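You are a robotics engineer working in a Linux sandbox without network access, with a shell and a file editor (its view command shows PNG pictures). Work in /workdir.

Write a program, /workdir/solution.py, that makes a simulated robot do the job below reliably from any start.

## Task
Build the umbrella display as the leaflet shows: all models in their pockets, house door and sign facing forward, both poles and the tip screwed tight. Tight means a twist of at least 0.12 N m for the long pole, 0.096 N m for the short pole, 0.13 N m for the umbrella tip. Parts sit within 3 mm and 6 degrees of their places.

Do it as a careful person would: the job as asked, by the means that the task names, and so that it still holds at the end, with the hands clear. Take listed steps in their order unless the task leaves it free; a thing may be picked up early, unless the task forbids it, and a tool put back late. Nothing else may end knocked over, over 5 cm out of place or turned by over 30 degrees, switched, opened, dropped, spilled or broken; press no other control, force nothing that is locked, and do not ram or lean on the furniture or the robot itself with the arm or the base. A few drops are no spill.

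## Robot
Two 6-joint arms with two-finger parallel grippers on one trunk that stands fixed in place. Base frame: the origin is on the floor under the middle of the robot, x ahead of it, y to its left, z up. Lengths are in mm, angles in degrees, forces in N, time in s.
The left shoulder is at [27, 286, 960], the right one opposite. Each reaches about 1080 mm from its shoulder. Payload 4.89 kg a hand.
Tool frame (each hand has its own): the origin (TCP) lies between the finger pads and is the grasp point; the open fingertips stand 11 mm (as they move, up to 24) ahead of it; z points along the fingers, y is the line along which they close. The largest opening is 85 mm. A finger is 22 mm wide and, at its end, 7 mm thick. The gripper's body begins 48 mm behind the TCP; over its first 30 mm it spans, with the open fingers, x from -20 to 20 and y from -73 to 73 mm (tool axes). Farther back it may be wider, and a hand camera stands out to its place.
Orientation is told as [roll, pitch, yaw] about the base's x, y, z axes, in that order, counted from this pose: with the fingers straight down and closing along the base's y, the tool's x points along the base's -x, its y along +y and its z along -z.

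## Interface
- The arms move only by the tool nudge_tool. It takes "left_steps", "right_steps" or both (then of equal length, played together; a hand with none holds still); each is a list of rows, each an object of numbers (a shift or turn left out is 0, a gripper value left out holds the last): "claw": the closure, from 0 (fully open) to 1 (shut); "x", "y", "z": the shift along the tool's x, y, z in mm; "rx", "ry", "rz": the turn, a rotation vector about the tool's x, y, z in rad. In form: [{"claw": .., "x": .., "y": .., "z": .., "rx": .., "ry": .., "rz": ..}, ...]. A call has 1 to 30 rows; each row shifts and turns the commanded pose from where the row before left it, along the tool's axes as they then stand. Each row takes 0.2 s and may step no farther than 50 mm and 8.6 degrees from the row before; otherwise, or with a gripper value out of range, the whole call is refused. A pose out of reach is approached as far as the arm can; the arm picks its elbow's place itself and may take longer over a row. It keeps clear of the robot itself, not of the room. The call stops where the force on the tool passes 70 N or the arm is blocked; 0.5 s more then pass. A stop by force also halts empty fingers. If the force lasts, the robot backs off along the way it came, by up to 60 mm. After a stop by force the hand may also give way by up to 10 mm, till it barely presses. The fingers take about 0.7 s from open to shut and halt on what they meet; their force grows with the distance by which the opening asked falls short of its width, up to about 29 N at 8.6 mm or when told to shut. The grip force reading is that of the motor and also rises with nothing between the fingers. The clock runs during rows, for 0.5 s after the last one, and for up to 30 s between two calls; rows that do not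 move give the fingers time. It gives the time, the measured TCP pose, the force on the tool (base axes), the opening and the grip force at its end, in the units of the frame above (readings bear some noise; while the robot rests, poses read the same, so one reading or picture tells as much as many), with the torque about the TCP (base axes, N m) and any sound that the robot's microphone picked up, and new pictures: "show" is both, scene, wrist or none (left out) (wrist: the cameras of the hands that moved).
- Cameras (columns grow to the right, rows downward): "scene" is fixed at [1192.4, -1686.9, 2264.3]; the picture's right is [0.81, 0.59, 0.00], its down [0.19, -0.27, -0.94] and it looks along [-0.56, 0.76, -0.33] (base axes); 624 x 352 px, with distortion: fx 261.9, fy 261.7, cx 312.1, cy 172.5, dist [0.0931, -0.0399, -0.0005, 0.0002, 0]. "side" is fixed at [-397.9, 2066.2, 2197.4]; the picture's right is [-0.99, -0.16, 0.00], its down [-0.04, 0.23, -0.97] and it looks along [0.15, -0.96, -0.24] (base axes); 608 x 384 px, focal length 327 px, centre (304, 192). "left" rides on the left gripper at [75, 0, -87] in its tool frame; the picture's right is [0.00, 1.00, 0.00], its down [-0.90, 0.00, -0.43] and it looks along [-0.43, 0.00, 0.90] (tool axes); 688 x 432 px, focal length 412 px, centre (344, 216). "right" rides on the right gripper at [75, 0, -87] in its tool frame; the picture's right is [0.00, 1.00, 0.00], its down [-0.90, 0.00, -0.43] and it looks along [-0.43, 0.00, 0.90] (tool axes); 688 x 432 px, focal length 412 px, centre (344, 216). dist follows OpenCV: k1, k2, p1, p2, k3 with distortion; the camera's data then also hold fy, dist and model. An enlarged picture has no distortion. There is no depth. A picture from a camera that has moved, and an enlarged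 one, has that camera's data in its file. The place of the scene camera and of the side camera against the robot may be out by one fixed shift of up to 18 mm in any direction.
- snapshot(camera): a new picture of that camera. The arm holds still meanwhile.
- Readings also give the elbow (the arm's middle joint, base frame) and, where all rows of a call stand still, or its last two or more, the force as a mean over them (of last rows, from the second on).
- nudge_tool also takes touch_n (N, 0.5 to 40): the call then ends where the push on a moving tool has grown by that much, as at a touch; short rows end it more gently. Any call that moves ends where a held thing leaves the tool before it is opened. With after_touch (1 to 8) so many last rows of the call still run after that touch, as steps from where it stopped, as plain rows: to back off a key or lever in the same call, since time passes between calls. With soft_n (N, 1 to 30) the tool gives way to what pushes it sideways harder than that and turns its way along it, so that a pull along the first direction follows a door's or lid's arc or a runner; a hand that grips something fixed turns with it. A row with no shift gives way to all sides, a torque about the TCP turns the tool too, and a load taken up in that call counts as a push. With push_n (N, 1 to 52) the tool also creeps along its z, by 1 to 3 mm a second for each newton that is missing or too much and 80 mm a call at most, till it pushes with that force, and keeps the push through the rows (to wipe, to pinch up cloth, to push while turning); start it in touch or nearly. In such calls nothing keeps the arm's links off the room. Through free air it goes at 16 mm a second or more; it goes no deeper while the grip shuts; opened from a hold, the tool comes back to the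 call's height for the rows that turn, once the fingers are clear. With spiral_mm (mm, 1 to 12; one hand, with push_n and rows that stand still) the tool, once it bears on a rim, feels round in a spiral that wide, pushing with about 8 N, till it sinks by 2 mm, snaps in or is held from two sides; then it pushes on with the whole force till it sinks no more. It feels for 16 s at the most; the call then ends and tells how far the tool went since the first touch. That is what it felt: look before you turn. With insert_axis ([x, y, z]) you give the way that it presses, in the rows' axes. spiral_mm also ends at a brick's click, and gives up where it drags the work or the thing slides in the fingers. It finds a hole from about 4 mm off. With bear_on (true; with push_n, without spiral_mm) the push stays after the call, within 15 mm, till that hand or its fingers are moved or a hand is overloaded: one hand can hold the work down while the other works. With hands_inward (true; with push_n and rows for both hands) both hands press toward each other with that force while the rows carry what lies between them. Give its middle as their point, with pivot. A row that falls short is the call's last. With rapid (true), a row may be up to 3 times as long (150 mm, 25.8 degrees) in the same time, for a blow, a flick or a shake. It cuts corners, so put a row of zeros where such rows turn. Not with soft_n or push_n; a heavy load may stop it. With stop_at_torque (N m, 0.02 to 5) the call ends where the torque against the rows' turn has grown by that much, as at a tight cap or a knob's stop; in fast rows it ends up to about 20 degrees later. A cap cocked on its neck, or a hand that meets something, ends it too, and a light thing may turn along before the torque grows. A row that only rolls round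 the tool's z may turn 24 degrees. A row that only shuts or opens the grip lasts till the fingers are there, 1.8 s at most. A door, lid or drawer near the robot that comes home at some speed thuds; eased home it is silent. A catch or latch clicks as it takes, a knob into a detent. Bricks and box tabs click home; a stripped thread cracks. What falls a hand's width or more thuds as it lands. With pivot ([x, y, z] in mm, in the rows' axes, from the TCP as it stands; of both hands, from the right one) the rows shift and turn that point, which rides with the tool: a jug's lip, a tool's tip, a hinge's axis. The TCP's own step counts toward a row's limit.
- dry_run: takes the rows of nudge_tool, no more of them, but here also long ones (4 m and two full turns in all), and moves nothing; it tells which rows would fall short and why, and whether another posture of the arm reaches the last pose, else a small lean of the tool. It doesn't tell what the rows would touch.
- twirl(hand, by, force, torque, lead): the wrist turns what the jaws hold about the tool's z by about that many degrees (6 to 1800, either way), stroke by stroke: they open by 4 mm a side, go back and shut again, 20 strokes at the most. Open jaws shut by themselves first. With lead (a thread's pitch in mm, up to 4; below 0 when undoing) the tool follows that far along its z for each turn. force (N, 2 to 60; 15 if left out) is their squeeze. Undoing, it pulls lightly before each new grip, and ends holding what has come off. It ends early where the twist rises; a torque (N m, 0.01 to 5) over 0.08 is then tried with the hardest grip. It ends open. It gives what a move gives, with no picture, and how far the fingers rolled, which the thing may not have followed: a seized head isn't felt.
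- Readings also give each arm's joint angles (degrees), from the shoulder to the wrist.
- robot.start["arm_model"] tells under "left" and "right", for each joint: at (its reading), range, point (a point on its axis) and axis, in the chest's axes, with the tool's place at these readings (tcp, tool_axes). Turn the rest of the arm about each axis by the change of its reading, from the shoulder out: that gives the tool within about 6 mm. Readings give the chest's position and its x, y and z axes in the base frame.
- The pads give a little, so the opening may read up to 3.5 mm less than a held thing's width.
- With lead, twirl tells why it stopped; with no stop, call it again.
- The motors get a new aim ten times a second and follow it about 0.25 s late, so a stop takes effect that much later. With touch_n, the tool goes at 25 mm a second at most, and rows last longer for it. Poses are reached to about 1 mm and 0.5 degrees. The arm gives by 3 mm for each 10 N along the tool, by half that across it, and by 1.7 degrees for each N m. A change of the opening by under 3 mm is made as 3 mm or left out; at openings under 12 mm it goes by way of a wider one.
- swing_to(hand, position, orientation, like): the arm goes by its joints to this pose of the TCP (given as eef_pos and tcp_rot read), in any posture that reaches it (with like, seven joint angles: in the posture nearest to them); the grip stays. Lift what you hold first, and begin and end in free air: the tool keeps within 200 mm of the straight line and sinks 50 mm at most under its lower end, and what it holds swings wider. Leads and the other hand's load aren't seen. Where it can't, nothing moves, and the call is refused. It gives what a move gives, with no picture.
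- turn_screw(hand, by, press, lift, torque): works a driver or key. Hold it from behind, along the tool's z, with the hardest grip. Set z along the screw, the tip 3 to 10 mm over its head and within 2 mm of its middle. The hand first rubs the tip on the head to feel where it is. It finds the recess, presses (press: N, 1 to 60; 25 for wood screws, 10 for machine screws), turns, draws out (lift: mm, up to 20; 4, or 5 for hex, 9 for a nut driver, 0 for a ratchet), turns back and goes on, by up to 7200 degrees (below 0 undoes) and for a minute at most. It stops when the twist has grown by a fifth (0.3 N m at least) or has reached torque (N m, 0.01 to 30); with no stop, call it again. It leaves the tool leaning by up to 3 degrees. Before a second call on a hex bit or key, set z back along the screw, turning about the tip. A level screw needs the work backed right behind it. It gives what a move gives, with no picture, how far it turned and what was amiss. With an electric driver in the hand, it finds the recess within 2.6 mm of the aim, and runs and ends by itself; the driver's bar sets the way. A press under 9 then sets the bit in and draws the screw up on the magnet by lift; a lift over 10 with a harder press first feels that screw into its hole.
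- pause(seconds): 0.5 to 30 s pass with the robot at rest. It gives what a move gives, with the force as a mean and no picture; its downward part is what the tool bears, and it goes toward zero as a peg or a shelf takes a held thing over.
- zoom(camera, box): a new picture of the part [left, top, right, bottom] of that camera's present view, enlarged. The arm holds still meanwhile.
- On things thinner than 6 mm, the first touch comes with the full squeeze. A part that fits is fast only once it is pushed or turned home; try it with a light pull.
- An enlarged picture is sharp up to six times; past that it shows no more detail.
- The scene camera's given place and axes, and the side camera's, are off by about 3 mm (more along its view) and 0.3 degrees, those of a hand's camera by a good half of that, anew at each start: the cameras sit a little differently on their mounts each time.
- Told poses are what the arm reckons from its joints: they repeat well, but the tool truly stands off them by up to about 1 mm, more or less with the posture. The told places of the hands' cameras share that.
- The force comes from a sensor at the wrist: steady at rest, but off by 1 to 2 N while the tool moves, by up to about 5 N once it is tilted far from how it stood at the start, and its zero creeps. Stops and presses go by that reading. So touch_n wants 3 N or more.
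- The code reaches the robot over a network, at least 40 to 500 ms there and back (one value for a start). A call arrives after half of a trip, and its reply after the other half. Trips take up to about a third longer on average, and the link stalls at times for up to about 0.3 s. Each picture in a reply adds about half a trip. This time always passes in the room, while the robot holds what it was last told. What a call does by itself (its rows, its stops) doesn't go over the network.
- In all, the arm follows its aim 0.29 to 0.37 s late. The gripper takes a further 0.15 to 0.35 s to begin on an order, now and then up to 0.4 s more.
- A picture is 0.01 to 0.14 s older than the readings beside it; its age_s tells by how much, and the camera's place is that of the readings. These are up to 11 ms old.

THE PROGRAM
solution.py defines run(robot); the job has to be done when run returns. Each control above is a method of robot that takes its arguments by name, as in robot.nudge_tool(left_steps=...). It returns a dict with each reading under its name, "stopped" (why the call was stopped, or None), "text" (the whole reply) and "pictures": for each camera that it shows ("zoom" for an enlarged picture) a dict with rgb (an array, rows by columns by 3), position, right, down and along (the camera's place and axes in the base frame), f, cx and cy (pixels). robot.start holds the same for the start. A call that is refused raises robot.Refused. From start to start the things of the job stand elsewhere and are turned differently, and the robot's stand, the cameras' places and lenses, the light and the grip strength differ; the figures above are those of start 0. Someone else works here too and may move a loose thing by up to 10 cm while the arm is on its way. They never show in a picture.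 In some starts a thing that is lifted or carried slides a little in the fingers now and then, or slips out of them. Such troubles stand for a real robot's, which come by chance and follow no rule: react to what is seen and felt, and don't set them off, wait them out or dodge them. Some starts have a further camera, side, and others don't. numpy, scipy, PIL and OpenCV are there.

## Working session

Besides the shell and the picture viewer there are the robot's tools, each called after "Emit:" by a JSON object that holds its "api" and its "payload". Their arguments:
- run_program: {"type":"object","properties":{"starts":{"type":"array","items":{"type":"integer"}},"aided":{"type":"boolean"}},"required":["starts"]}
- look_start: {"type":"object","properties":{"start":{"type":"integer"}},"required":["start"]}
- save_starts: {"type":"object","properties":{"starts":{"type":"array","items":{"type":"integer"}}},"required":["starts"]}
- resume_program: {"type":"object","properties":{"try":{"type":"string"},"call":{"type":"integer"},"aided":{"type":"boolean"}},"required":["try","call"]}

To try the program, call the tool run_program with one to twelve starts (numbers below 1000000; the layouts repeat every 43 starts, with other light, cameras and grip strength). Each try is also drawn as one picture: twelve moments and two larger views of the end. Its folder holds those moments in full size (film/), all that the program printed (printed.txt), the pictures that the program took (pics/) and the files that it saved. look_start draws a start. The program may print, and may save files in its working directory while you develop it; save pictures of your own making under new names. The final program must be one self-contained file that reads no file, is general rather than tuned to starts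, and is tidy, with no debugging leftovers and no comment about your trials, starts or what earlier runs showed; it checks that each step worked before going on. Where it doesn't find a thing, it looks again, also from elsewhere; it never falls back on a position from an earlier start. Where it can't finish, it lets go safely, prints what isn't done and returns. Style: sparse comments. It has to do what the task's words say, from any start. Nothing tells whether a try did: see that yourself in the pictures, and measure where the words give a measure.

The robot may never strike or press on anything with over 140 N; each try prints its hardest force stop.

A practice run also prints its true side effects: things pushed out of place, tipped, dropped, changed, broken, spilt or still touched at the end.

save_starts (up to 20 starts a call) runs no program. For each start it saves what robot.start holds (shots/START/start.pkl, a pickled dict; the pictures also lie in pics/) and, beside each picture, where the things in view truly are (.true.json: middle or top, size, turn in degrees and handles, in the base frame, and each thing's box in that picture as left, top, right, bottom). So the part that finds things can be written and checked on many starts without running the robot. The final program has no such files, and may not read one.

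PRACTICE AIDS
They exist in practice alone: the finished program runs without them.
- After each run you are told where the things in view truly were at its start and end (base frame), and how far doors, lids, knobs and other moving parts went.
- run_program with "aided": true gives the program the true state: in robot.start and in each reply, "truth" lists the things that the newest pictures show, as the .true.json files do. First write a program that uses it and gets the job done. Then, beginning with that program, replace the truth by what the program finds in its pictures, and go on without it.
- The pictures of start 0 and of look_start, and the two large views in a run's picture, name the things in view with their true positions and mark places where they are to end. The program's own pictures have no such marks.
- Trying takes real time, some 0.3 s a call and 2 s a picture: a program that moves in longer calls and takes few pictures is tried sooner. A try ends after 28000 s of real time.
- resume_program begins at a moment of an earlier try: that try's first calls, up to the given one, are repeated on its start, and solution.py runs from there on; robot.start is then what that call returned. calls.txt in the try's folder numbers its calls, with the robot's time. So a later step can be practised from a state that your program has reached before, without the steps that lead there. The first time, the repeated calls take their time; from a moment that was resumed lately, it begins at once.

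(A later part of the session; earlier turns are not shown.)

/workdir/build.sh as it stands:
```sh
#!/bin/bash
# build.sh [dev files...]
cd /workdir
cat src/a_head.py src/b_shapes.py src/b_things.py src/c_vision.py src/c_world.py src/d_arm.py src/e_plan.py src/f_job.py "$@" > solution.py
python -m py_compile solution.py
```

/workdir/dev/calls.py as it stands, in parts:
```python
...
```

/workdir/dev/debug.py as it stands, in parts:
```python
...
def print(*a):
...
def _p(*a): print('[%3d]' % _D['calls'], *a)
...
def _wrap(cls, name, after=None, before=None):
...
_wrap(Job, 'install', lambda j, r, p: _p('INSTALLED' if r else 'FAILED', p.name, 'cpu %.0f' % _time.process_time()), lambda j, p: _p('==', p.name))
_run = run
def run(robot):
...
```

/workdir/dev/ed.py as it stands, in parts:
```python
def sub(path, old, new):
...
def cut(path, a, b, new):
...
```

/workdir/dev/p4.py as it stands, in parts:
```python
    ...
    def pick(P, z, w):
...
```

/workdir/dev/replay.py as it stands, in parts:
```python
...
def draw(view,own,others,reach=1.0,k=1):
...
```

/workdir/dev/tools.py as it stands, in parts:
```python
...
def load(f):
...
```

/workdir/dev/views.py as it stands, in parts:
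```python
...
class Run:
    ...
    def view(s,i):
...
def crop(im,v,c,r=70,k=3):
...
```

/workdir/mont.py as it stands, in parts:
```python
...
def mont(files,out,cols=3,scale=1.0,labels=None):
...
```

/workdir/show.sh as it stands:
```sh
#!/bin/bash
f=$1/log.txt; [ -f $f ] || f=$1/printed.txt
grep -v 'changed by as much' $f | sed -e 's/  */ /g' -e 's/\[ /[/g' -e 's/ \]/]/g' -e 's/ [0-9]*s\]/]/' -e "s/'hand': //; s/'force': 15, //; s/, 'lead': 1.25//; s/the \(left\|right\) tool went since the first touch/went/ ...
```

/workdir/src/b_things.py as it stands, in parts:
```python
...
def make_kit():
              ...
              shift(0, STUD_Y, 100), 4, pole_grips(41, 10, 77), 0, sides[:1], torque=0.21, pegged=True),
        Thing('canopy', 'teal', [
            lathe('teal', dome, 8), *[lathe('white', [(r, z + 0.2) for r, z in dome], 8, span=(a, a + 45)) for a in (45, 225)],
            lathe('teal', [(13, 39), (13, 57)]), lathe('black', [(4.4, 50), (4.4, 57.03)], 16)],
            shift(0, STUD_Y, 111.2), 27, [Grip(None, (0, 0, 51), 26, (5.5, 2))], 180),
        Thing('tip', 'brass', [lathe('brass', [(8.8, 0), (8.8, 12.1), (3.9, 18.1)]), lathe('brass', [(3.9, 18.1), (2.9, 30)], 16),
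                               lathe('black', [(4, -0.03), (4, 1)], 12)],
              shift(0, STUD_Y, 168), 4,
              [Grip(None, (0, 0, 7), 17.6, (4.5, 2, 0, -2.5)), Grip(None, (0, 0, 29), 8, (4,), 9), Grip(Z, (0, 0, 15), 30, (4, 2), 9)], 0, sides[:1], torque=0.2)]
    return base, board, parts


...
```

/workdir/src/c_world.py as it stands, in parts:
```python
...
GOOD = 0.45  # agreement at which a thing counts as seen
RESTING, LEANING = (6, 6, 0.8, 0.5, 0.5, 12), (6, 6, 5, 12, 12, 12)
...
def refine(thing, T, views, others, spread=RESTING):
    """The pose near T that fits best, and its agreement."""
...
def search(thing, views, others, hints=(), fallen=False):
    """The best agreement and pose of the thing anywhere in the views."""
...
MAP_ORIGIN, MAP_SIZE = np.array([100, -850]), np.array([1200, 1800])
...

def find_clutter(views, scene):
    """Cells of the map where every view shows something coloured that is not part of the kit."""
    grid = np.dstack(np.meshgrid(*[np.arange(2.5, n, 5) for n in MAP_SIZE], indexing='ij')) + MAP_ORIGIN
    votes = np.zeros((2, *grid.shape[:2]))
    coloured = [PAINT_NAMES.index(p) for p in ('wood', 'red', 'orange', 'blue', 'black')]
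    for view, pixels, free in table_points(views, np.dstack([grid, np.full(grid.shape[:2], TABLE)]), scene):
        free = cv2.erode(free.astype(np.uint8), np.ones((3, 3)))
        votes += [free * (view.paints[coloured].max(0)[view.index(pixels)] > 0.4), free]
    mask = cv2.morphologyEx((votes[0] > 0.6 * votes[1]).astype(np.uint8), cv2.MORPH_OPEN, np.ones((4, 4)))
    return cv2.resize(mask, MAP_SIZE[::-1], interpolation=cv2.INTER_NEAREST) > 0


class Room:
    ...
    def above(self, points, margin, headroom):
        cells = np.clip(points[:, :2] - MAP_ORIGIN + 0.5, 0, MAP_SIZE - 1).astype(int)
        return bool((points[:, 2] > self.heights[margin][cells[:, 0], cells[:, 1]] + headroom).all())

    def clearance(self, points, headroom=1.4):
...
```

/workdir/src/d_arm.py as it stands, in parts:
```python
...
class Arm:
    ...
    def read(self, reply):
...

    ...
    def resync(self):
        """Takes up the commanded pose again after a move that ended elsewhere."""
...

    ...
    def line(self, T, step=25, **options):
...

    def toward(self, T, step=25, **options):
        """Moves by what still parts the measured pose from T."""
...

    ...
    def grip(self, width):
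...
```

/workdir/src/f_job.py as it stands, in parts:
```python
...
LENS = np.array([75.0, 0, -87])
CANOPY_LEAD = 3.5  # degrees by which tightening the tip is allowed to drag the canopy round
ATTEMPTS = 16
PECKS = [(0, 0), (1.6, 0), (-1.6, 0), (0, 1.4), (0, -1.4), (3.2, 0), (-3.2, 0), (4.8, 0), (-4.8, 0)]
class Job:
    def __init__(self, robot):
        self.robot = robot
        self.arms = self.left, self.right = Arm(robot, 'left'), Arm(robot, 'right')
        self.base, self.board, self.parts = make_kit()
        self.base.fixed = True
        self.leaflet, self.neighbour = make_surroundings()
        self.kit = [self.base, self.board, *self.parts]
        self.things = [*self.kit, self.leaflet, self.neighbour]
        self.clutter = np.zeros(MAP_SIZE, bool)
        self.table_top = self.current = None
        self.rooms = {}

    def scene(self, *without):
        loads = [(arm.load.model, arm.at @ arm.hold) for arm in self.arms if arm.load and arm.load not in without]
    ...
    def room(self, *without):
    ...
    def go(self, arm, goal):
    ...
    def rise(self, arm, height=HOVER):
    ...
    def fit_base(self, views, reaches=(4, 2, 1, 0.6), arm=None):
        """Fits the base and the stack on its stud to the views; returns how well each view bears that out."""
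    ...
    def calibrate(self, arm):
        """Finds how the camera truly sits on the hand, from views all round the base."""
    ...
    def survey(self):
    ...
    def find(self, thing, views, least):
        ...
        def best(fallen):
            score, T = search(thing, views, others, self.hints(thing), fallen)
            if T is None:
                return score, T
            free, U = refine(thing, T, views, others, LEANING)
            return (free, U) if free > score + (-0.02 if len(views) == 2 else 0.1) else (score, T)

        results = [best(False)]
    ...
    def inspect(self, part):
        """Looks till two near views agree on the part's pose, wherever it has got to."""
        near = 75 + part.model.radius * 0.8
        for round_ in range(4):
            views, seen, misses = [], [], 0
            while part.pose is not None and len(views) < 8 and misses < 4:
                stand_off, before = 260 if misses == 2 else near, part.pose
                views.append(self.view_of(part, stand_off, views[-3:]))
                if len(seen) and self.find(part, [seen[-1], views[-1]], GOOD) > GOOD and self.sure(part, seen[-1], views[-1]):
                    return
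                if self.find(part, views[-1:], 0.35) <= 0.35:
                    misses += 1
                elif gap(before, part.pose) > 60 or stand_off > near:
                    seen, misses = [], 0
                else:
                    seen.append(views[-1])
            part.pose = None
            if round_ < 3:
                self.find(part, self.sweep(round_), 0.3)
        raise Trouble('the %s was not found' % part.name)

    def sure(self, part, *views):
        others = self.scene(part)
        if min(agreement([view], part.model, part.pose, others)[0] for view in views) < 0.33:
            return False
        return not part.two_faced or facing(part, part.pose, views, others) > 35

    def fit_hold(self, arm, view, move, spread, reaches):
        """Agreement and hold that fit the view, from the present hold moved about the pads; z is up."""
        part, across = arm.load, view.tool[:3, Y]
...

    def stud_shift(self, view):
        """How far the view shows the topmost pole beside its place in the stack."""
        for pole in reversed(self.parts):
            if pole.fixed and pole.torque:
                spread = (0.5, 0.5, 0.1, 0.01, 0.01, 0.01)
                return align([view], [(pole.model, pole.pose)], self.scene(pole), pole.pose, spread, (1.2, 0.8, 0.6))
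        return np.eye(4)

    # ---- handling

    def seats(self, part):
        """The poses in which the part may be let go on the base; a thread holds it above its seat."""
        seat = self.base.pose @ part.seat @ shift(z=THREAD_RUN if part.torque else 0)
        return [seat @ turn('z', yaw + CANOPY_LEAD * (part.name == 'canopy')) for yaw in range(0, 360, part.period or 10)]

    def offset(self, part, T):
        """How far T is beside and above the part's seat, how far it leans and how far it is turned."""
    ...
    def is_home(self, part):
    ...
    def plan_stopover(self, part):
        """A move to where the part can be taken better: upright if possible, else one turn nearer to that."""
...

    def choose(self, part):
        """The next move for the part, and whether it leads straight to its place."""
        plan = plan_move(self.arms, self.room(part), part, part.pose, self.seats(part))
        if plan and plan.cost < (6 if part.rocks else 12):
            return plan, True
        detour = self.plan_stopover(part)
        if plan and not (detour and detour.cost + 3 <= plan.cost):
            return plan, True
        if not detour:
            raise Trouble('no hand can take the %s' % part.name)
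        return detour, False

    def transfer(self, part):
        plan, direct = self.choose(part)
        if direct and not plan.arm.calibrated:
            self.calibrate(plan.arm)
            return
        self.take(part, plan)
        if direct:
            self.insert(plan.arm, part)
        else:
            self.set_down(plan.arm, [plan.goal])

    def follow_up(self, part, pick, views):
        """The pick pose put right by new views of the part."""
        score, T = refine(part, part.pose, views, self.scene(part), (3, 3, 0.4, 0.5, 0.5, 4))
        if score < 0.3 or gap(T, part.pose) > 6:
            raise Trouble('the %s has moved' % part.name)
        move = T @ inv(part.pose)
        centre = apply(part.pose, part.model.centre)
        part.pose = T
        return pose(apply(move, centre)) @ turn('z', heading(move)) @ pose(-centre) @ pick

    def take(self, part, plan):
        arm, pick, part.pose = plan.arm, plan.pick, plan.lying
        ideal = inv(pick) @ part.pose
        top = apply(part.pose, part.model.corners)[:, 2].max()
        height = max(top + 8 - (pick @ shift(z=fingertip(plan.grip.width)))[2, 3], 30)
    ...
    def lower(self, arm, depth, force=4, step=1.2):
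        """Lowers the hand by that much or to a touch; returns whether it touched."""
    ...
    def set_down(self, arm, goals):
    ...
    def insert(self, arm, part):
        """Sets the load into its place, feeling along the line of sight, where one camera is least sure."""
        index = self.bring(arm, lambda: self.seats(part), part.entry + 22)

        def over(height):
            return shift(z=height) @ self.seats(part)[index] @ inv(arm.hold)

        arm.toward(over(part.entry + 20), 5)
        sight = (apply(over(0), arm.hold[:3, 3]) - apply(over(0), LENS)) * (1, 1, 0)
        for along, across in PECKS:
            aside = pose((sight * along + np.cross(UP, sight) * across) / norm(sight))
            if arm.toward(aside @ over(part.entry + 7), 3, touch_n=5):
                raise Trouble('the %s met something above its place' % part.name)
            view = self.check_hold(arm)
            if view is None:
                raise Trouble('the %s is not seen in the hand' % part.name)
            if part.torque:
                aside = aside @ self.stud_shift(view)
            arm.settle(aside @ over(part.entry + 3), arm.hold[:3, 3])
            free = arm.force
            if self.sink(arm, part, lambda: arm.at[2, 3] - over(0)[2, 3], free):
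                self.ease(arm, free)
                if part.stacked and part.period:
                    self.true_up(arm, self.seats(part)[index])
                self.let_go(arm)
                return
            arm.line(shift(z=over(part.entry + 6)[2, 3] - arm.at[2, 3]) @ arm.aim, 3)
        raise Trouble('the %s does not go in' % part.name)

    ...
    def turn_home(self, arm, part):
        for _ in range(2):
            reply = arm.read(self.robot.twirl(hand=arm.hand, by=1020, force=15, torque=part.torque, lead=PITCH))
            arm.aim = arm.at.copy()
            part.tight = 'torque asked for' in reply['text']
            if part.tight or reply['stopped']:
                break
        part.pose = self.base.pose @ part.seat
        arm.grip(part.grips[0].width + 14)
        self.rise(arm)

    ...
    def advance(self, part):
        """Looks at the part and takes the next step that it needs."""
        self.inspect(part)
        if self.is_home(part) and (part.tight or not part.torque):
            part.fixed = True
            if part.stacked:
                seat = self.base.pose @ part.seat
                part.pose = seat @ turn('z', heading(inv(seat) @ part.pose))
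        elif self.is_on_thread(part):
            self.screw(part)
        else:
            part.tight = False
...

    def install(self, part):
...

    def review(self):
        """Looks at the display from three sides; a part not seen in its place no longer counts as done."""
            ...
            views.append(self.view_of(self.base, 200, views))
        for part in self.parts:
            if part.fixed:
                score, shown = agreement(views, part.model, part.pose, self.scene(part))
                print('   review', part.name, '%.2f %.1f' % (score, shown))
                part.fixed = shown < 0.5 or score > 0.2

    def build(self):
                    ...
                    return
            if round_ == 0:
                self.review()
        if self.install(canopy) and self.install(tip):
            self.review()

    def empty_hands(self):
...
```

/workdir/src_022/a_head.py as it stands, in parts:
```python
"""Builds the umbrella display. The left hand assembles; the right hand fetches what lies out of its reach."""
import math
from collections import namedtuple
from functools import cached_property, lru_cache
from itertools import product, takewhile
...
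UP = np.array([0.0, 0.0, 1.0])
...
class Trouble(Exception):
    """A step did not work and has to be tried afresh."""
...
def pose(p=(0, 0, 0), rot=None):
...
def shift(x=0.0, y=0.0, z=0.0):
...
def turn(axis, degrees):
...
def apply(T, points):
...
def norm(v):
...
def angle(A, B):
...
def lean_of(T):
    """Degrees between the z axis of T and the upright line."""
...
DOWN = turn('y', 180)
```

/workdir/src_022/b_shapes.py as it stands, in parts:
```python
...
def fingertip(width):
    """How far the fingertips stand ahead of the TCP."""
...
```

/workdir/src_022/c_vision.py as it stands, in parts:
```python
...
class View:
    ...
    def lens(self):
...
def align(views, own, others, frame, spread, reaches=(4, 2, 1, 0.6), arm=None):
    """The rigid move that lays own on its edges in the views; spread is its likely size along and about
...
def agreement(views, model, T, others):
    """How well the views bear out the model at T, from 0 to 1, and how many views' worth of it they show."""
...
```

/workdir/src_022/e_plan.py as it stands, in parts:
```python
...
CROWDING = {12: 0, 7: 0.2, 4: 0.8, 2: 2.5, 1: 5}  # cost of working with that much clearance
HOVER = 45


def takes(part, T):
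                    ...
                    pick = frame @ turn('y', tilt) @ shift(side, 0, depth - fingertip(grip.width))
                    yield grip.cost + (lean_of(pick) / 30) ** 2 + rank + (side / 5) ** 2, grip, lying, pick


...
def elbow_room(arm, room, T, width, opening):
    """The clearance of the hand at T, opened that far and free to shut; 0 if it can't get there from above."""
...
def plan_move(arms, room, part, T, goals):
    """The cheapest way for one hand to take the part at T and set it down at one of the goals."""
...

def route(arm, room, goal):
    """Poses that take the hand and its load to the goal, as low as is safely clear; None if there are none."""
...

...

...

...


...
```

```bash
cd /workdir && ./show.sh runs/023_start20 | sed -n '/== car/,/INSTALLED car/p' | head -34 | cut -c1-150; python dev/calls.py runs/023_start20 146 157 | cut -c1-130;  ./show.sh runs/023_start19 | sed -n '/== boat/,/INSTALLED boat/p' | head -14 | cut -c1-150
```

```text
[122] == car
[124] find1 0.65 l [618.2 198.9 739.8] off [132.9 -15. 0.1 53.] err [-0.8 0.9 0.9] yaw 0 tilt 0/0
[127] find2 0.64 l [617.7 199.1 739.5] off [134.5 -14.5 0.9 52.6] err [-1. 1.1 0.5] yaw 0 tilt 1/0
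[127] plan car left cost 1.4 grip 1 26 open 41 lean 0/0 goal [745.2 155.99 753.9]
[142] took car width 26.1
[144] hold stayed 0.57 same 0.1 q 0.58 est-true [-0.1 -1.1 -0.4] tilt 0/0 off [-0.3 0.9 25.2]
[147] hold stayed 0.56 same -0.4 q 0.59 est-true [0.4 -0.9 -0.2] tilt 0/0 off [-0. -0.6 12.1]
 short -1.5 [0.2 0.1 1.1]
[158] find1 0.48 l [743.8 158.9 760.1] off [3.3 5. 0. 0.6] err [-0.2 3.9 7.1] yaw -1 tilt 0/0
[160] find2 0.50 l [741.8 155.8 754.8] off [2. -0.2 6.1 0.4] err [-0.5 0.9 1.8] yaw -0 tilt 6/0
[160] plan car left cost 2.3 grip 1 26 open 35 lean 6/0 goal [743.78 155.38 755.03]
[171] took car width 26.7
[173] hold stayed 0.69 same 0.1 q 0.52 est-true [1. -1.6 -1.] tilt 0/6 off [-0.1 0.5 26.8]
[176] hold stayed 0.71 same 0.0 q 0.60 est-true [1.1 -1.6 -0.8] tilt 0/6 off [-0.8 0.6 12.7]
 short 4.2 [-0.1 0.1 1.4]
 short 4.2 [-0.3 -0.3 1.6]
[184] hold stayed 0.69 same -0.2 q 0.59 est-true [1. -1.1 -1.1] tilt 0/6 off [2.6 0.3 10.8]
 short 4.3 [0. 0. 0.]
 short 3.6 [-0.6 0.1 0.1]
[191] hold stayed 0.69 same 0.2 q 0.52 est-true [1. -0.7 -1.5] tilt 0/5 off [-1.1 -0.5 12.3]
 short 5.7 [-0.2 -1.7 0.8]
 short 3.8 [0.4 -0.9 0.9]
[200] hold stayed 0.51 same -0.5 q 0.63 est-true [1.1 -1.9 -1.5] tilt 0/4 off [-0.4 1.6 12.3]
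 short 4.7 [1. 0. 1.8]
 short 4.5 [0.8 0.4 1.5]
[210] hold stayed 0.61 same 0.6 q 0.61 est-true [0.7 -1.2 -1.2] tilt 0/4 off [-0. -0.9 12.1]
 short 0.5 [0. 0.1 1.1]
[219] find1 0.63 l [744.7 159.8 760.4] off [4.4 5.4 3.9 0.2] err [-0. 4. 7.4] yaw -0 tilt 4/0
[221] find2 0.52 l [743.6 156.1 754.7] off [0.6 -0.4 1.7 0.3] err [-0.8 0.9 1.7] yaw 0 tilt 2/0
[221] INSTALLED car cpu 107
[371] == car
[371] INSTALLED car cpu 141
146 nudge l 6 {'touch_n': 5} [] [743.4, 156.1, 802.6] [0.0, 0.5, -90.2] F [0.1, -0.1, 0.0] w 26.1  
147 snap left
148 nudge l 2 {} [] [744.6, 156.8, 798.7] [0.0, 0.5, -90.2] F [-0.4, -0.1, 0.4] w 26.1  
149 nudge l 2 {} [] [743.9, 155.3, 798.4] [0.0, 0.5, -90.2] F [-0.4, 0.2, -0.1] w 26.1  
150 nudge l 2 {} [] [743.4, 156.3, 798.3] [0.0, 0.5, -90.2] F [0.0, 0.2, -0.3] w 26.1  
151 nudge l 2 {} [] [744.8, 155.8, 798.7] [0.0, 0.5, -90.2] F [-0.7, 0.2, -0.1] w 26.1  
152 nudge l 2 {} [] [743.4, 156.4, 798.8] [0.0, 0.5, -90.2] F [-0.4, 0.3, 0.0] w 26.1  
153 nudge l 13 {'touch_n': 4} [] [743.6, 156.0, 789.0] [0.0, 0.4, -90.2] F [-0.2, 0.4, 1.1] w 26.1 stopped in row 11 (left hand): 
154 nudge l 1 {} [0.6223529411764706] [743.5, 156.0, 788.9] [0.0, 0.4, -90.2] F [0.0, 0.4, 0.2] w 32.0  
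155 nudge l 6 {} [] [743.6, 155.8, 834.0] [0.0, 0.4, -90.2] F [-0.3, 0.1, -0.2] w 32.0  
156 nudge l 4 {} [] [745.7, 177.3, 878.1] [-0.3, 0.1, -96.3] F [-0.5, 0.0, -0.3] w 32.0  
157 nudge l 1 {} [0.0] [745.7, 177.1, 878.0] [-0.3, 0.1, -96.2] F [-0.7, 0.0, -0.1] w 85.1  
[61] == boat
[63] find1 0.66 l [462.2 118.7 740.3] off [210.9 -15.4 0.2 166.1] err [-0.8 0.7 0.8] yaw 0 tilt 0/0
[66] find2 0.68 l [462.5 118.5 740.] off [211. -15.1 0.8 165.9] err [-0.5 0.7 0.6] yaw 0 tilt 1/0
[66] plan boat left cost 0.7 grip 0 16 open 31 lean 0/0 goal [606.87 -35.43 755.15]
[75] took boat width 16.1
[77] hold stayed 0.69 same -0.5 q 0.20 est-true [0. 0.1 -0.1] tilt 0/0 off [-1.2 0.6 27.1]
[80] hold stayed 0.65 same -0.0 q 0.33 est-true [0.4 0.5 0.1] tilt 0/0 off [-0.1 -0.1 11.7]
 short -0.4 [0.9 -0.3 0.6]
[87] find1 0.49 l [605.7 -37.6 760.] off [2. 4.5 0.1 0.3] err [-0.3 -1.6 6.5] yaw 0 tilt 0/0
[90] find2 0.54 l [605.4 -35.1 753.8] off [0.3 -1. 0.7 0.2] err [-0.7 1.1 0.4] yaw 0 tilt 1/0
[90] INSTALLED boat cpu 51
[307] == boat
[307] INSTALLED boat cpu 114
```

```bash
cd /workdir && cat > dev/t_seat.py <<'EOF'
exec(open('dev/views.py').read())
run,name,c1,c2=sys.argv[1],sys.argv[2],int(sys.argv[3]),int(sys.argv[4])
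R=Run(run); H=pickle.load(open(run+'/holds.pkl','rb')); J=Job(R.fake); K={t.name:t for t in J.things}
h=[h for h in H if h[1]<=c1][-1]
for n,T in h[5]: K[n].pose=T
V=[R.view(c1),R.view(c2)]; J.arms=[V[0].arm]; p=K[name]; J.fit_base(V); O=J.scene(p)
S=J.seats(p)[0]
for vs in (V[:1],V[1:],V):
    print('seat %.2f'%agreement(vs,p.model,S,O)[0],end=' ')
    for sp in (RESTING,LEANING):
        s,T=refine(p,S,vs,O,sp); print('%.2f'%s,np.round(J.offset(p,T),1),end=' ')
    s,T=search(p,vs,O); print('search %.2f'%s,np.round(J.offset(p,T),1))
mont([crop(draw(v,[(p.model,S)],O,1.2,3),v,S[:3,3]+(0,0,15),100,3) for v in V],'pics/m.png',2,1,['a','b'])
EOF
python dev/t_seat.py runs/023_start20 car 158 160
```

```text
seat 0.46 0.44 [0.6 0.  0.2 0.9] 0.45 [4.2 4.7 5.7 0.5] search 0.48 [3.4 5.1 0.1 0.5]
seat 0.57 0.51 [ 0.7 -0.   0.1  0.3] 0.53 [3.1 3.  3.  1.1] search 0.51 [3.3 4.9 0.1 0.3]
seat 0.50 0.48 [ 0.5 -0.4  0.2  0.1] 0.50 [ 2.2 -0.1  6.3  0.4] search 0.27 [1.3 3.7 0.1 0.2]
```

View /workdir/pics/m.png

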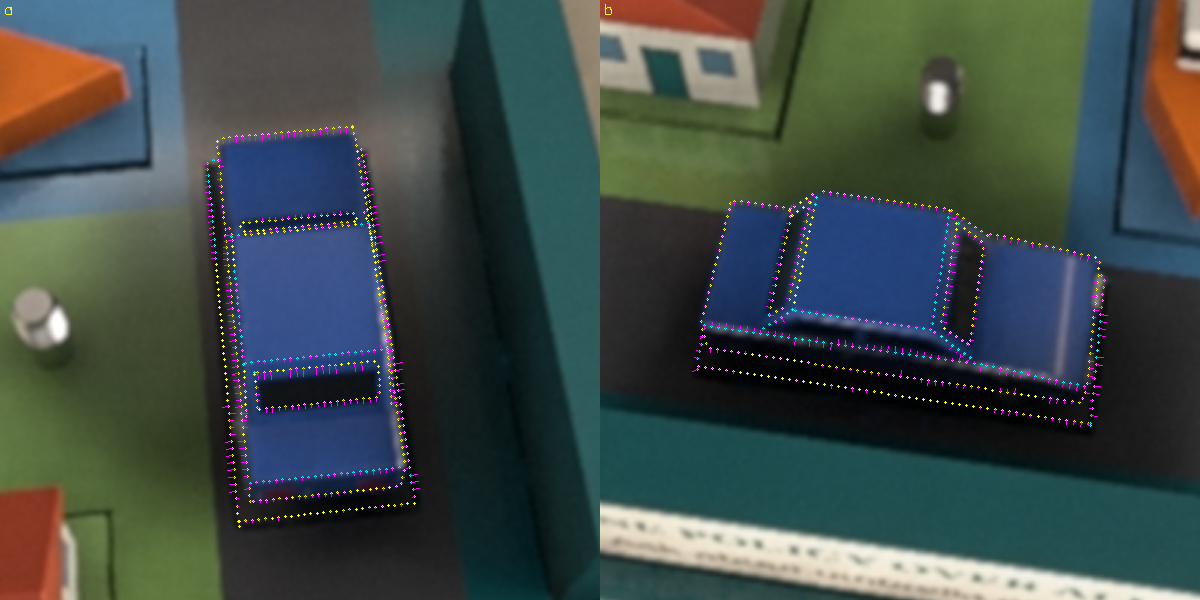

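```bash
cd /workdir && python - <<'EOF'
import pickle
with open('/workdir/runs/023_start9/replies.pkl','rb') as f:
    while True:
        try: k,kw,o=pickle.load(f)
        except EOFError: break
        if k=='twirl' and 'asked' in o['text']: print(o['text'][-330:].replace('\n',' | ')); print([a for a in o if not a.startswith(('left','right'))])
EOF
cat dev/t_drag.py; python dev/t_drag.py runs/022_start* runs/023_start* | cut -c1-200
```

```text
width: 85.1 | right_grip_force: 0.1 | right_joint angles: [-50.3, -16.3, 0.0, 110.0, 93.5, 89.9, -25.2] | right_elbow: [-11.2, -323.9, 1368.1] | chest position: [-0.0, -0.1, 960.1] | chest axes: [[1.0, 0.0, 0.0], [0.0, 1.0, 0.0], [0.0, 0.0, 1.0]] | fingers rolled: 444.0 | strokes: 5 | stopped: the twist at the wrist rose to the torque asked for
['stopped', 'text', 'clock', 'chest position', 'chest axes', 'fingers rolled', 'strokes', 'truth', 'pictures']
width: 85.1 | right_grip_force: 0.1 | right_joint angles: [-50.3, -16.3, 0.0, 110.0, 93.5, 89.9, -25.2] | right_elbow: [-11.2, -323.9, 1368.1] | chest position: [-0.0, -0.1, 960.1] | chest axes: [[1.0, 0.0, 0.0], [0.0, 1.0, 0.0], [0.0, 0.0, 1.0]] | fingers rolled: 413.0 | strokes: 6 | stopped: the twist at the wrist rose to the torque asked for
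['stopped', 'text', 'clock', 'chest position', 'chest axes', 'fingers rolled', 'strokes', 'truth', 'pictures']
width: 24.1 | right_grip_force: 0.1 | right_joint angles: [-50.6, -16.6, 0.0, 110.7, 93.8, 89.8, -25.4] | right_elbow: [-12.0, -321.9, 1367.1] | chest position: [-0.0, -0.1, 960.1] | chest axes: [[1.0, 0.0, 0.0], [0.0, 1.0, 0.0], [0.0, 0.0, 1.0]] | fingers rolled: 456.0 | strokes: 6 | stopped: the twist at the wrist rose to the torque asked for
['stopped', 'text', 'clock', 'chest position', 'chest axes', 'fingers rolled', 'strokes', 'truth', 'pictures']
exec(open('dev/replay.py').read())
for run in sys.argv[1:]:
    R=records(run); line=run[5:]+': '; last={}
    seen=False
    for i,(k,kw,o) in enumerate(R):
        if k=='twirl': line+=' | T%.2f %s '%(kw['torque'],o.get('fingers rolled'))
        T={t['name']:t for t in o.get('truth',[])}
        c=T.get('umbrella canopy')
        if c and c['centre'][2]>870 and c['centre'][2]<882:
            s='%d'%((c['yaw']+90+90)%180-90)
            if s!=last.get('c'): line+=' c[%d]%s'%(i,s); last['c']=s
            for n in('short pole','long pole','display base'):
                if n in T and T[n]['yaw']!=last.get(n): last[n]=T[n]['yaw']; line+=' %s%d'%(n[0],last[n])
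    print(line)
022_start10:  | T0.22 1020.0  | T0.22 415.0  | T0.21 1020.0  | T0.21 410.0  c[357]4 s-89 l-165 d-90 | T0.20 1020.0  | T0.20 415.0  c[436]-1 s-94 l-169
022_start11:  | T0.22 1020.0  | T0.22 454.0  | T0.21 1020.0  | T0.21 417.0  c[342]3 s-97 l-115 d-90 s-96 | T0.20 1020.0  | T0.20 451.0  c[397]1 s-99 l-117
022_start12:  | T0.22 1020.0  | T0.22 427.0  | T0.21 1020.0  | T0.21 417.0  c[473]4 s-74 l-145 d-90 | T0.20 1020.0  | T0.20 454.0  c[538]-4 s-82 l-150
022_start13:  | T0.22 1020.0  | T0.22 446.0  | T0.21 1020.0  | T0.21 415.0  c[346]4 s-68 l-121 d-90 | T0.20 1020.0  | T0.20 414.0  c[446]-1 s-72 l-124
022_start14:  | T0.22 1020.0  | T0.22 435.0  | T0.21 1020.0  | T0.21 415.0  c[316]3 s-86 l-104 d-90 | T0.20 1020.0  | T0.20 415.0  c[396]0 s-89 l-107
022_start15:  | T0.22 1020.0  | T0.22 443.0  | T0.21 1020.0  | T0.21 418.0  c[448]4 s-49 l-52 d-90 | T0.20 1010.0  | T0.20 447.0  c[506]3 s-50 l-53 | T0.20 1.0  c[520]2
022_start16:  | T0.22 1020.0  | T0.22 443.0  | T0.21 1020.0  | T0.21 414.0  c[324]4 s-121 l162 d-90 | T0.20 1020.0  c[391]5 | T0.20 453.0  c[392]2 s-124 l160
022_start17:  | T0.22 1020.0  | T0.22 443.0  | T0.21 1020.0  | T0.21 417.0  c[388]-4 s-105 l-87 d-90 c[390]4 | T0.20 1020.0  | T0.20 451.0  c[452]0 s-109 l-90
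022_start18:  | T0.22 1020.0  | T0.22 440.0  | T0.21 1020.0  | T0.21 414.0  c[410]3 s-153 l-92 d-90 | T0.20 1020.0  | T0.20 447.0  c[464]-3 s-159 l-97
022_start5:  | T0.22 1020.0  | T0.22 409.0  | T0.21 1020.0  | T0.21 424.0  c[393]3 s-59 l-55 d-90 | T0.20 1020.0  | T0.20 462.0  c[448]0 s-62 l-57
022_start8:  | T0.22 1020.0  | T0.22 427.0  | T0.21 1020.0  | T0.21 417.0  c[341]4 l-68 d-90 s-110 | T0.20 1020.0  | T0.20 411.0  c[401]1 s-112
022_start9:  | T0.22 1020.0  | T0.22 444.0  | T0.21 1020.0  | T0.21 413.0  c[332]3 s-77 l-70 d-90
023_start17:  | T0.22 1020.0  | T0.22 438.0  | T0.21 1020.0  | T0.21 418.0  | T0.21 34.0  c[360]-3 s179 l-90 d-90 c[362]4 | T0.20 1020.0  | T0.20 451.0  c[426]3 s178
023_start19:  | T0.22 1020.0  | T0.22 437.0  | T0.21 1020.0  | T0.21 417.0  c[345]-41 d-135 s-137 l-128 | T0.20 1020.0  | T0.20 429.0  c[488]-44 s-139
023_start20:  | T0.22 1020.0  | T0.22 437.0  | T0.21 1020.0  | T0.21 418.0  c[400]4 s-118 l-89 d-90 | T0.20 1010.0  | T0.20 446.0  c[483]1 s-120 l-91
023_start21:  | T0.22 1020.0  | T0.22 438.0  | T0.21 1020.0  | T0.21 418.0  c[348]4 l-155 d-90 s-78 | T0.20 1020.0  | T0.20 451.0  c[436]2 l-156
023_start22:  | T0.22 1020.0  | T0.22 441.0  | T0.21 1020.0  | T0.21 416.0  c[358]5 s-53 l-104 d-90 c[360]4 | T0.20 1020.0  | T0.20 411.0  c[430]2 s-54
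023_start23:  | T0.22 1020.0  | T0.22 420.0  | T0.21 1020.0  | T0.21 425.0  c[369]3 d-90 s-69 | T0.20 1020.0  | T0.20 451.0 
023_start24:  | T0.22 1020.0  | T0.22 422.0  | T0.21 1020.0  | T0.21 418.0  c[331]4 s-98 l-117 d-90 | T0.20 1020.0  | T0.20 423.0  c[423]-2 s-104 l-122
023_start25:  | T0.22 1020.0  | T0.22 437.0  | T0.21 1020.0  | T0.21 421.0  c[393]3 l-74 d-90 s-80 | T0.20 1020.0  | T0.20 449.0  c[447]0 l-75
023_start26:  | T0.22 1020.0  | T0.22 435.0  | T0.21 1020.0  | T0.21 417.0  c[337]-4 l-82 d-90 s-56 c[339]4 | T0.20 1020.0  | T0.20 415.0  c[465]2 l-84
023_start27:  | T0.22 1020.0  | T0.22 422.0  | T0.21 1020.0  | T0.21 415.0  c[398]4 s-96 l-50 d-90 s-95 s-96 | T0.20 1020.0  s-95 | T0.20 416.0  c[488]-2 s-102 l-55
023_start28:  | T0.22 1020.0  | T0.22 416.0  | T0.21 1020.0  | T0.21 415.0  c[344]3 s-82 l-60 d-90 | T0.20 1020.0  | T0.20 441.0  c[402]1 s-84 l-61
023_start9:  | T0.22 1020.0  | T0.22 444.0  | T0.21 1020.0  | T0.21 413.0  c[331]4 s-78 l-89 d-90 | T0.20 1020.0  | T0.20 456.0  c[409]-4 s-86 l-93
```

```bash
cd /workdir && ./show.sh runs/023_start17 | sed -n '/== short pole/,/INSTALLED short/p' | head -24 | cut -c1-150; python - <<'EOF'
import pickle,glob,collections
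C=collections.Counter()
for r in sorted(glob.glob('/workdir/runs/02[123]_start*')):
  with open(r+'/replies.pkl','rb') as f:
    while True:
        try: k,kw,o=pickle.load(f)
        except EOFError: break
        if k=='twirl':
            t=o['text'].split('strokes:')[-1].split('\n',1)[-1]; C[t,o['stopped']]+=1
            if '23_start17' in r: print(kw['torque'],o['fingers rolled'],o['strokes'],t,o['left_eef_pos'])
print(C)
EOF
```

```text
[250] == short pole
[252] find1 0.95 l [781.8 5.2 751.2] off [204.4 -89.8 0.2 0.] err [-0. 0.3 1.7] yaw 0 tilt 0/0
[254] find2 0.95 l [781.7 5.3 751.3] off [205.1 -89. 0.2 0.] err [-0.1 0.3 1.8] yaw 0 tilt 0/0
[254] plan short pole left cost 0.2 grip None 16 open 31 lean 0/0 goal [739.5 206.01 845.31]
[266] took short pole width 16.1
[268] hold stayed 0.81 same -0.7 q 0.63 est-true [0.6 1. -1.2] tilt 0/0 off [-0.7 -1.1 31.2]
[271] hold stayed 0.77 same 0.2 q 0.57 est-true [0.4 0.3 -1.] tilt 0/0 off [0.3 0. 15.9]
 short 0.8 [-0.7 0.3 -1.3]
 wiggle [4.8 5.4]
[284] find1 0.99 l [739.2 205.3 846.5] off [0.4 6.2 0.2 0.] err [-0.7 0.3 1.] yaw 0 tilt 0/0
[286] find2 0.95 l [739.5 205.3 846.4] off [0.3 5.9 0.2 0.] err [-0.4 0.2 0.9] yaw 0 tilt 0/0
[294] twirl {'left', 'by': 1020, 'torque': 0.21} [('fingers rolled', 1020.0)] [739.8, 204.7, 900.5]
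[295] twirl {'left', 'by': 1020, 'torque': 0.21} [('fingers rolled', 418.0)] [740.2, 205.3, 898.7]
[300] find1 0.98 l [739.7 205.3 840.6] off [0.1 0.4 0.2 0.] err [-0.1 0.3 0.1] yaw 0 tilt 0/0
[302] find2 0.95 l [739.5 205.4 840.8] off [0.3 0.6 0.2 0.] err [-0.4 0.3 0.3] yaw 0 tilt 0/0
[314] twirl {'left', 'by': 1020, 'torque': 0.21} TIGHT [('fingers rolled', 34.0)] [739.5, 205.6, 897.2]
[319] find1 0.94 l [738.5 206.3 845.1] off [1.6 4.6 0.3 0.] err [-1.6 1.4 4.6] yaw 0 tilt 0/0
[321] find2 0.94 l [739.7 205.1 841.4] off [0.2 1. 0.1 0.] err [-0.3 0.1 0.9] yaw 0 tilt 0/0
[321] INSTALLED short pole cpu 121
[328] == short pole
[328] INSTALLED short pole cpu 123
0.22 1020.0 7  7 [739.7, 204.8, 844.8]
0.22 438.0 6 stopped: the twist at the wrist rose to the torque asked for [740.0, 205.2, 844.7]
0.21 1020.0 7  7 [739.8, 204.7, 900.5]
0.21 418.0 5 stopped: it turns too hard, or the strokes slip, at about 0.20 N m [740.2, 205.3, 898.7]
0.21 34.0 2 stopped: the twist at the wrist rose to the torque asked for [739.5, 205.6, 897.2]
0.2 1020.0 7  7 [740.4, 205.4, 937.3]
0.2 451.0 5 stopped: the twist at the wrist rose to the torque asked for [740.0, 205.6, 935.7]
Counter({('stopped: the twist at the wrist rose to the torque asked for', 'the twist at the wrist rose to the torque asked for'): 87, (' 7', None): 86, ('stopped: it turns too hard, or the strokes slip, at about 0.20 N m', 'it turns too hard, or the strokes slip, at about 0.20 N m'): 1})
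```

```bash
cd /workdir && cat > /tmp/e.py <<'EOF'
exec(open('/workdir/dev/ed.py').read())
sub('a_head.py', 'import math\n', 'import math\nimport re\n')
sub('b_things.py', 'torque=0.2)]', 'torque=0.18)]')
sub('f_job.py', 'CANOPY_LEAD = 3.5  #', 'TIGHT = 0.16  # N m, above what any of the threads needs\nCANOPY_LEAD = 2.5  #')
sub('f_job.py', '''            part.tight = 'torque asked for' in reply['text']
            if part.tight or reply['stopped']:
                break
''', '''            why = reply['stopped'] or ''
            reached = re.search(r'about ([\\d.]+) N m', why)
            part.tight = 'torque asked for' in why or bool(reached and float(reached[1]) >= TIGHT)
            if why:
                break
''')
sub('e_plan.py', '''                    yield grip.cost + (lean_of(pick) / 30) ** 2 + rank + (side / 5) ** 2, grip, lying, pick
''', '''                    shallow = max(1.5 - depth - 5 * abs(pick[:3, Z] @ T[:3, Z]), 0) * (grip.axis is None)
                    yield grip.cost + (lean_of(pick) / 30) ** 2 + rank + (side / 5) ** 2 + 5 * shallow, grip, lying, pick
''')
sub('f_job.py', '''            return (free, U) if free > score + (-0.02 if len(views) == 2 else 0.1) else (score, T)
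''', '''            return (free, U) if free > score + (angle(T, U) / 100 - 0.02 if len(views) == 2 else 0.1) else (score, T)
''')
sub('f_job.py', '''self.sure(part, seen[-1], views[-1]):
                    return
''', '''self.sure(part, seen[-1], views[-1]):
                    return [seen[-1], views[-1]]
''')
sub('f_job.py', '''        self.inspect(part)
        if self.is_home(part) and (part.tight or not part.torque):
            part.fixed = True
''', '''        views = self.inspect(part)
        if self.is_home(part) and (part.tight or not part.torque):
            self.fit_base(views)
            part.fixed, self.seen_from_above = True, self.base.pose
''')
sub('f_job.py', "self.table_top = self.current = None", "self.table_top = self.current = self.seen_from_above = None")
cut('f_job.py', '    def stud_shift(self, view):', '    # ---- handling', '''    def stud_shift(self, view, sight):
        """How far the topmost stud stands beside its reckoned place. A level view can't tell how far off it is."""
        move = np.eye(4)
        for pole in [part for part in self.parts if part.fixed and part.torque][-1:]:
            spread = (0.5, 0.5, 0.1, 0.01, 0.01, 0.01)
            move = align([view], [(pole.model, pole.pose)], self.scene(pole), pole.pose, spread, (1.2, 0.8, 0.6))
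        drift = (self.seen_from_above - self.base.pose)[:3, 3]
        return pose(sight * (drift @ sight)) @ move if view.lens[2, 2] > -0.6 and norm(drift) < 7 else move

''')
sub('f_job.py', '''        for along, across in PECKS:
            aside = pose((sight * along + np.cross(UP, sight) * across) / norm(sight))
''', '''        sight /= norm(sight)
        for along, across in PECKS:
            aside = pose(sight * along + np.cross(UP, sight) * across)
''')
sub('f_job.py', 'self.stud_shift(view)', 'self.stud_shift(view, sight)')
sub('f_job.py', '''                score, shown = agreement(views, part.model, part.pose, self.scene(part))
                print('   review', part.name, '%.2f %.1f' % (score, shown))
                part.fixed = shown < 0.5 or score > 0.2
''', '''                others = self.scene(part)
                score, shown = agreement(views, part.model, part.pose, others)
                better, T = refine(part, part.pose, views, others)
                beside, _, _, spin = self.offset(part, T)
                print('   review', part.name, '%.2f %.2f %.1f' % (score, better, shown), np.round(self.offset(part, T), 1))
                part.fixed = shown < 0.5 or (beside < 3 and spin < 6 if better > GOOD else score > 0.2)
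''')
EOF
python /tmp/e.py && ./build.sh dev/debug.py && cat dev/t_fall.py && grep -n "def plan_stopover" -A 14 src/f_job.py | head -5
```

```text
exec(open('dev/t_plan.py').read().split("if __name__")[0])
import sys
names=sys.argv[2:]; N=int(sys.argv[1]); rng=np.random.default_rng(1)
def sample(J,p,k):
    room=J.room(p); free=np.zeros(MAP_SIZE,np.uint8); cv2.fillConvexPoly(free,J.table_top,1)
    a,b=p.pose[:2,3],(J.base.pose@p.seat)[:2,3]
    while True:
        rest=p.rests[rng.integers(len(p.rests))]; yaw=rng.uniform(0,360); xy=a+(b-a)*rng.uniform(0,1)+rng.normal(0,40,2)
        def at(xy):
            m=apply(rest,p.model.centre); z=support(np.r_[xy,0],J.scene(p))
            return shift(*xy,z)@turn('z',yaw)@shift(-m[0],-m[1])@rest
        def ok(T):
            P=apply(T,p.skin); c=(P[:,:2]-MAP_ORIGIN).astype(int)
            return free[tuple(c.T)].mean()>.5 and (P[:,2]>room.heights[1][tuple(c.T)]-0.3).all()
        if not ok(at(xy)): continue
        if k%2:
            d=rng.normal(size=2); d/=norm(d); z=at(xy)[2,3]
            for i in range(60):
                if not ok(at(xy+d)) or at(xy+d)[2,3]!=z: break
                xy=xy+d
        return at(xy)
res={}
for k in range(N):
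    s=k%32; J=mkjob(s)
    if not J or any(p.pose is None for p in J.parts): continue
    for p in J.parts:
        if not names or p.name in names:
            p.pose=T0=sample(J,p,k); line=''; t0=time.time(); good=False
            for step in range(5):
                try: pl,direct=J.choose(p)
                except Trouble: line+='NONE'; break
                line+=show(pl,direct)+' '
                if direct: good=True; break
                p.pose=pl.goal
                if 0.8<p.pose[2,2]<0.95: p.pose=shift(*p.pose[:2,3],TABLE)@turn("z",heading(p.pose))
            res.setdefault(p.name,[]).append((good,step))
            if not good or step>1 or pl.cost>12 or "60" in line: print(k,p.name,'GOOD' if good else 'BAD',apply(inv(J.base.pose)@T0,p.model.centre).round(),'up',T0[2,:3].round(1),'z',T0[:3,2].round(1),line,'%.0fs'%(time.time()-t0),flush=True)
        p.pose=J.base.pose@p.seat
for n,r in res.items(): r=np.array(r); print(n,len(r),'ok',r[:,0].sum(),'steps',np.bincount(r[:,1]))
345:    def plan_stopover(self, part):
346-        """A move to where the part can be taken better: upright if possible, else one turn nearer to that."""
347-        room, upright = self.room(part), self.stopovers(part, part.rests[:1] + part.rocks, 2)
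348-        plan = part.name != 'tip' and plan_move(self.arms, room, part, part.pose, upright)
349-        goals = self.stopovers(part, part.rests[1:], 1)
```

```bash
cd /workdir && cat > /tmp/e.py <<'EOF'
exec(open('/workdir/dev/ed.py').read())
sub('e_plan.py', '''def route(arm, room, goal):''', '''def plan_drag(arms, room, part):
    """An arm, its pose with the shut fingertips on the part, and a shift that draws the part into the open."""
    points, spot = apply(part.pose, part.skin), apply(part.pose, part.anchor)
    spot[2] = points[norm(points[:, :2] - spot[:2]) < 9, 2].max()
    free = cv2.distanceTransform((room.heights[1] < points[:, 2].min() + 4).astype(np.uint8), cv2.DIST_L2, 5)

    def openness(course):
        way = [points + turn('z', course)[:3, X] * DRAG * k for k in (0.3, 0.6, 1)]
        return np.sqrt(np.minimum(free[map_cells(np.vstack(way))], 40)).mean()

    for course in sorted(range(0, 360, 15), key=openness)[:-7:-1]:
        move = pose(turn('z', course)[:3, X] * DRAG)
        for ahead, roll, arm in product((0, 3), (0, 180, 90, 270), arms):
            T = pose(spot) @ turn('z', course) @ shift(ahead, 0, fingertip(0)) @ turn('z', roll) @ DOWN
            if elbow_room(arm, room, T, 0, 0) and elbow_room(arm, room, move @ T, 0, 0):
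                return arm, T, move
    raise Trouble('no hand can take the %s' % part.name)


def route(arm, room, goal):''')
sub('e_plan.py', 'HOVER = 45\n', 'HOVER, DRAG = 45, 20\n')
sub('c_world.py', '''        cells = np.clip(points[:, :2] - MAP_ORIGIN + 0.5, 0, MAP_SIZE - 1).astype(int)
        return bool((points[:, 2] > self.heights[margin][cells[:, 0], cells[:, 1]] + headroom).all())
''', '''        return bool((points[:, 2] > self.heights[margin][map_cells(points)] + headroom).all())
''')
sub('c_world.py', '''def find_clutter(''', '''def map_cells(points):
    return tuple(np.clip(points[:, :2] - MAP_ORIGIN + 0.5, 0, MAP_SIZE - 1).astype(int).T)


def find_clutter(''')
cut('f_job.py', '    def choose(self, part):', '    def follow_up', '''    def choose(self, part):
        """The next move for the part, if there is one, and whether it leads straight to its place."""
        plan = plan_move(self.arms, self.room(part), part, part.pose, self.seats(part))
        if plan and plan.cost < (6 if part.rocks else 12):
            return plan, True
        detour = self.plan_stopover(part)
        if plan and not (detour and detour.cost + 3 <= plan.cost):
            return plan, True
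        return detour, False

    def transfer(self, part):
        plan, direct = self.choose(part)
        if plan is None or self.misses >= 3:
            self.misses = 0
            self.drag(part)
        elif direct and not plan.arm.calibrated:
            self.calibrate(plan.arm)
        else:
            self.misses += 1
            self.take(part, plan)
            self.misses = 0
            if direct:
                self.insert(plan.arm, part)
            else:
                self.set_down(plan.arm, [plan.goal])

    def drag(self, part):
        """Draws a part that the fingers can't get round away from its neighbours."""
        arm, T, move = plan_drag(self.arms, self.room(part), part)
        self.go(arm, shift(z=HOVER) @ T)
        arm.grip(0)
        if not arm.toward(shift(z=6) @ T, 4, touch_n=5) and self.lower(arm, 12):
            arm.line(move @ arm.aim, 2, push_n=5)
            arm.resync()
        self.rise(arm)

''')
sub('f_job.py', "        self.rooms = {}\n\n", "        self.rooms, self.misses = {}, 0\n\n")
sub('f_job.py', '''    def review(self):''', '''    def review(self, parts):''')
sub('f_job.py', '''        for part in self.parts:
            if part.fixed:
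                others''', '''        for part in parts:
            if part.fixed:
                others''')
sub('f_job.py', '''            if round_ == 0:
                self.review()
        if self.install(canopy) and self.install(tip):
            self.review()
''', '''            if round_ == 0:
                self.review([part for part in open_steps if not part.stacked])
        if self.install(canopy) and self.install(tip):
            self.review(self.parts)
''')
s=open('/workdir/dev/t_fall.py').read()
s=s.replace('''for step in range(5):
                try: pl,direct=J.choose(p)
                except Trouble: line+='NONE'; break
''','''for step in range(8):
                pl,direct=J.choose(p)
                if pl is None:
                    try: _,_,mv=plan_drag(J.arms,J.room(p),p)
                    except Trouble: line+='NONE'; break
                    d=mv[:3,3].copy()
                    if not p.period and abs(p.pose[2,2])<.5: z=p.pose[:3,2]; d=z*(d@z)+0.4*(d-z*(d@z)); d[2]=0
                    p.pose=pose(d)@p.pose; line+='DRAG '; continue
''').replace('or step>1 or pl.cost>12 or "60" in line','or "DRAG" in line')
open('/workdir/dev/t_fall.py','w').write(s)
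s=open('/workdir/dev/debug.py').read()
s=s.replace("_run = run","_wrap(Job, 'drag', None, lambda j, p: _p('  DRAG', p.name))\n_run = run")
open('/workdir/dev/debug.py','w').write(s)
EOF
python /tmp/e.py && ./build.sh dev/debug.py && (timeout 560 python dev/t_fall.py 40 tip 'foot ring' 'long pole' > /tmp/a.txt 2>&1 &  timeout 560 python dev/t_fall.py 24 house boat sign car > /tmp/b.txt 2>&1; wait); cut -c1-220 /tmp/a.txt /tmp/b.txt
```

```text
3 foot ring GOOD [ 52. -40.  25.] up [0. 0. 1.] z [0. 0. 1.] DRAG L0/0(1.8)  11s
5 foot ring GOOD [-43. -11.  35.] up [-1.  0.  0.] z [-0. -1.  0.] DRAG DRAG STAGE L15/47(5.5) L0/0(0.9)  11s
15 foot ring GOOD [-42. -42.  35.] up [-1.  0.  0.] z [-0.9  0.4  0. ] DRAG DRAG STAGE L30/32(8.8) L0/0(0.9)  10s
37 foot ring GOOD [-20.  57.  35.] up [-1.  0.  0.] z [-1.  -0.3  0. ] DRAG STAGE L0/62(16.8) L0/0(1.0)  5s
foot ring 31 ok 31 steps [15 13  1  2]
long pole 31 ok 31 steps [28  3]
tip 31 ok 31 steps [27  4]
1 car GOOD [ 84. -40.  35.] up [ 0.  0. -1.] z [-0. -0. -1.] DRAG STAGE L45/36(12.9) STAGE L39/32(9.5) L0/0(0.7)  15s
13 boat GOOD [204.  27.  14.] up [ 0.  0. -1.] z [-0.  0. -1.] DRAG DRAG STAGE L30/46(11.3) STAGE L44/32(10.1) L0/0(0.2)  35s
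14 car GOOD [ -30. -133.   14.] up [ 0.   1.  -0.2] z [-0.2  1.  -0.2] DRAG STAGE L39/32(10.3) L0/0(0.7)  5s
20 house GOOD [22. 40. 38.] up [-0.6  0.  -0.8] z [ 0.3  0.5 -0.8] DRAG STAGE L60/55(13.3) L0/0(0.4)  2s
20 car GOOD [-18. -28.  34.] up [ 0.   1.  -0.2] z [-0.6 -0.8 -0.2] DRAG STAGE L9/62(15.5) L0/0(0.6)  6s
23 house GOOD [ 75. 122.  20.] up [ 0.   1.  -0.1] z [-0.5  0.8 -0.1] DRAG STAGE L7/62(8.3) L0/0(0.8)  1s
23 boat GOOD [135. -11.  12.] up [-1.   0.  -0.2] z [ 1.   0.  -0.2] DRAG STAGE L29/47(13.4) L0/0(0.3)  3s
house 17 ok 17 steps [ 3 12  2]
boat 17 ok 17 steps [3 6 7 0 1]
sign 17 ok 17 steps [9 8]
car 17 ok 17 steps [3 5 8 1]
```

```bash
cd /workdir && cat > dev/x_drag.py <<'EOF'
def _build(self):
    self.survey()
    K = {p.name: p for p in self.parts}
    for n in ('tip', 'tip', 'foot ring', 'boat', 'house'):
        p = K[n]; self.inspect(p); before = p.pose
        arm, T, move = plan_drag(self.arms, self.room(p), p)
        self.drag(p); self.inspect(p)
        _p('DRAGGED', n, 'asked', move[:2, 3], 'went', (apply(p.pose, p.model.centre) - apply(before, p.model.centre)), 'axis', before[:3, 2], 'turn %.0f' % angle(before, p.pose))
Job.build = _build
EOF
./build.sh dev/debug.py dev/x_drag.py
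```

```text
(no output)
```

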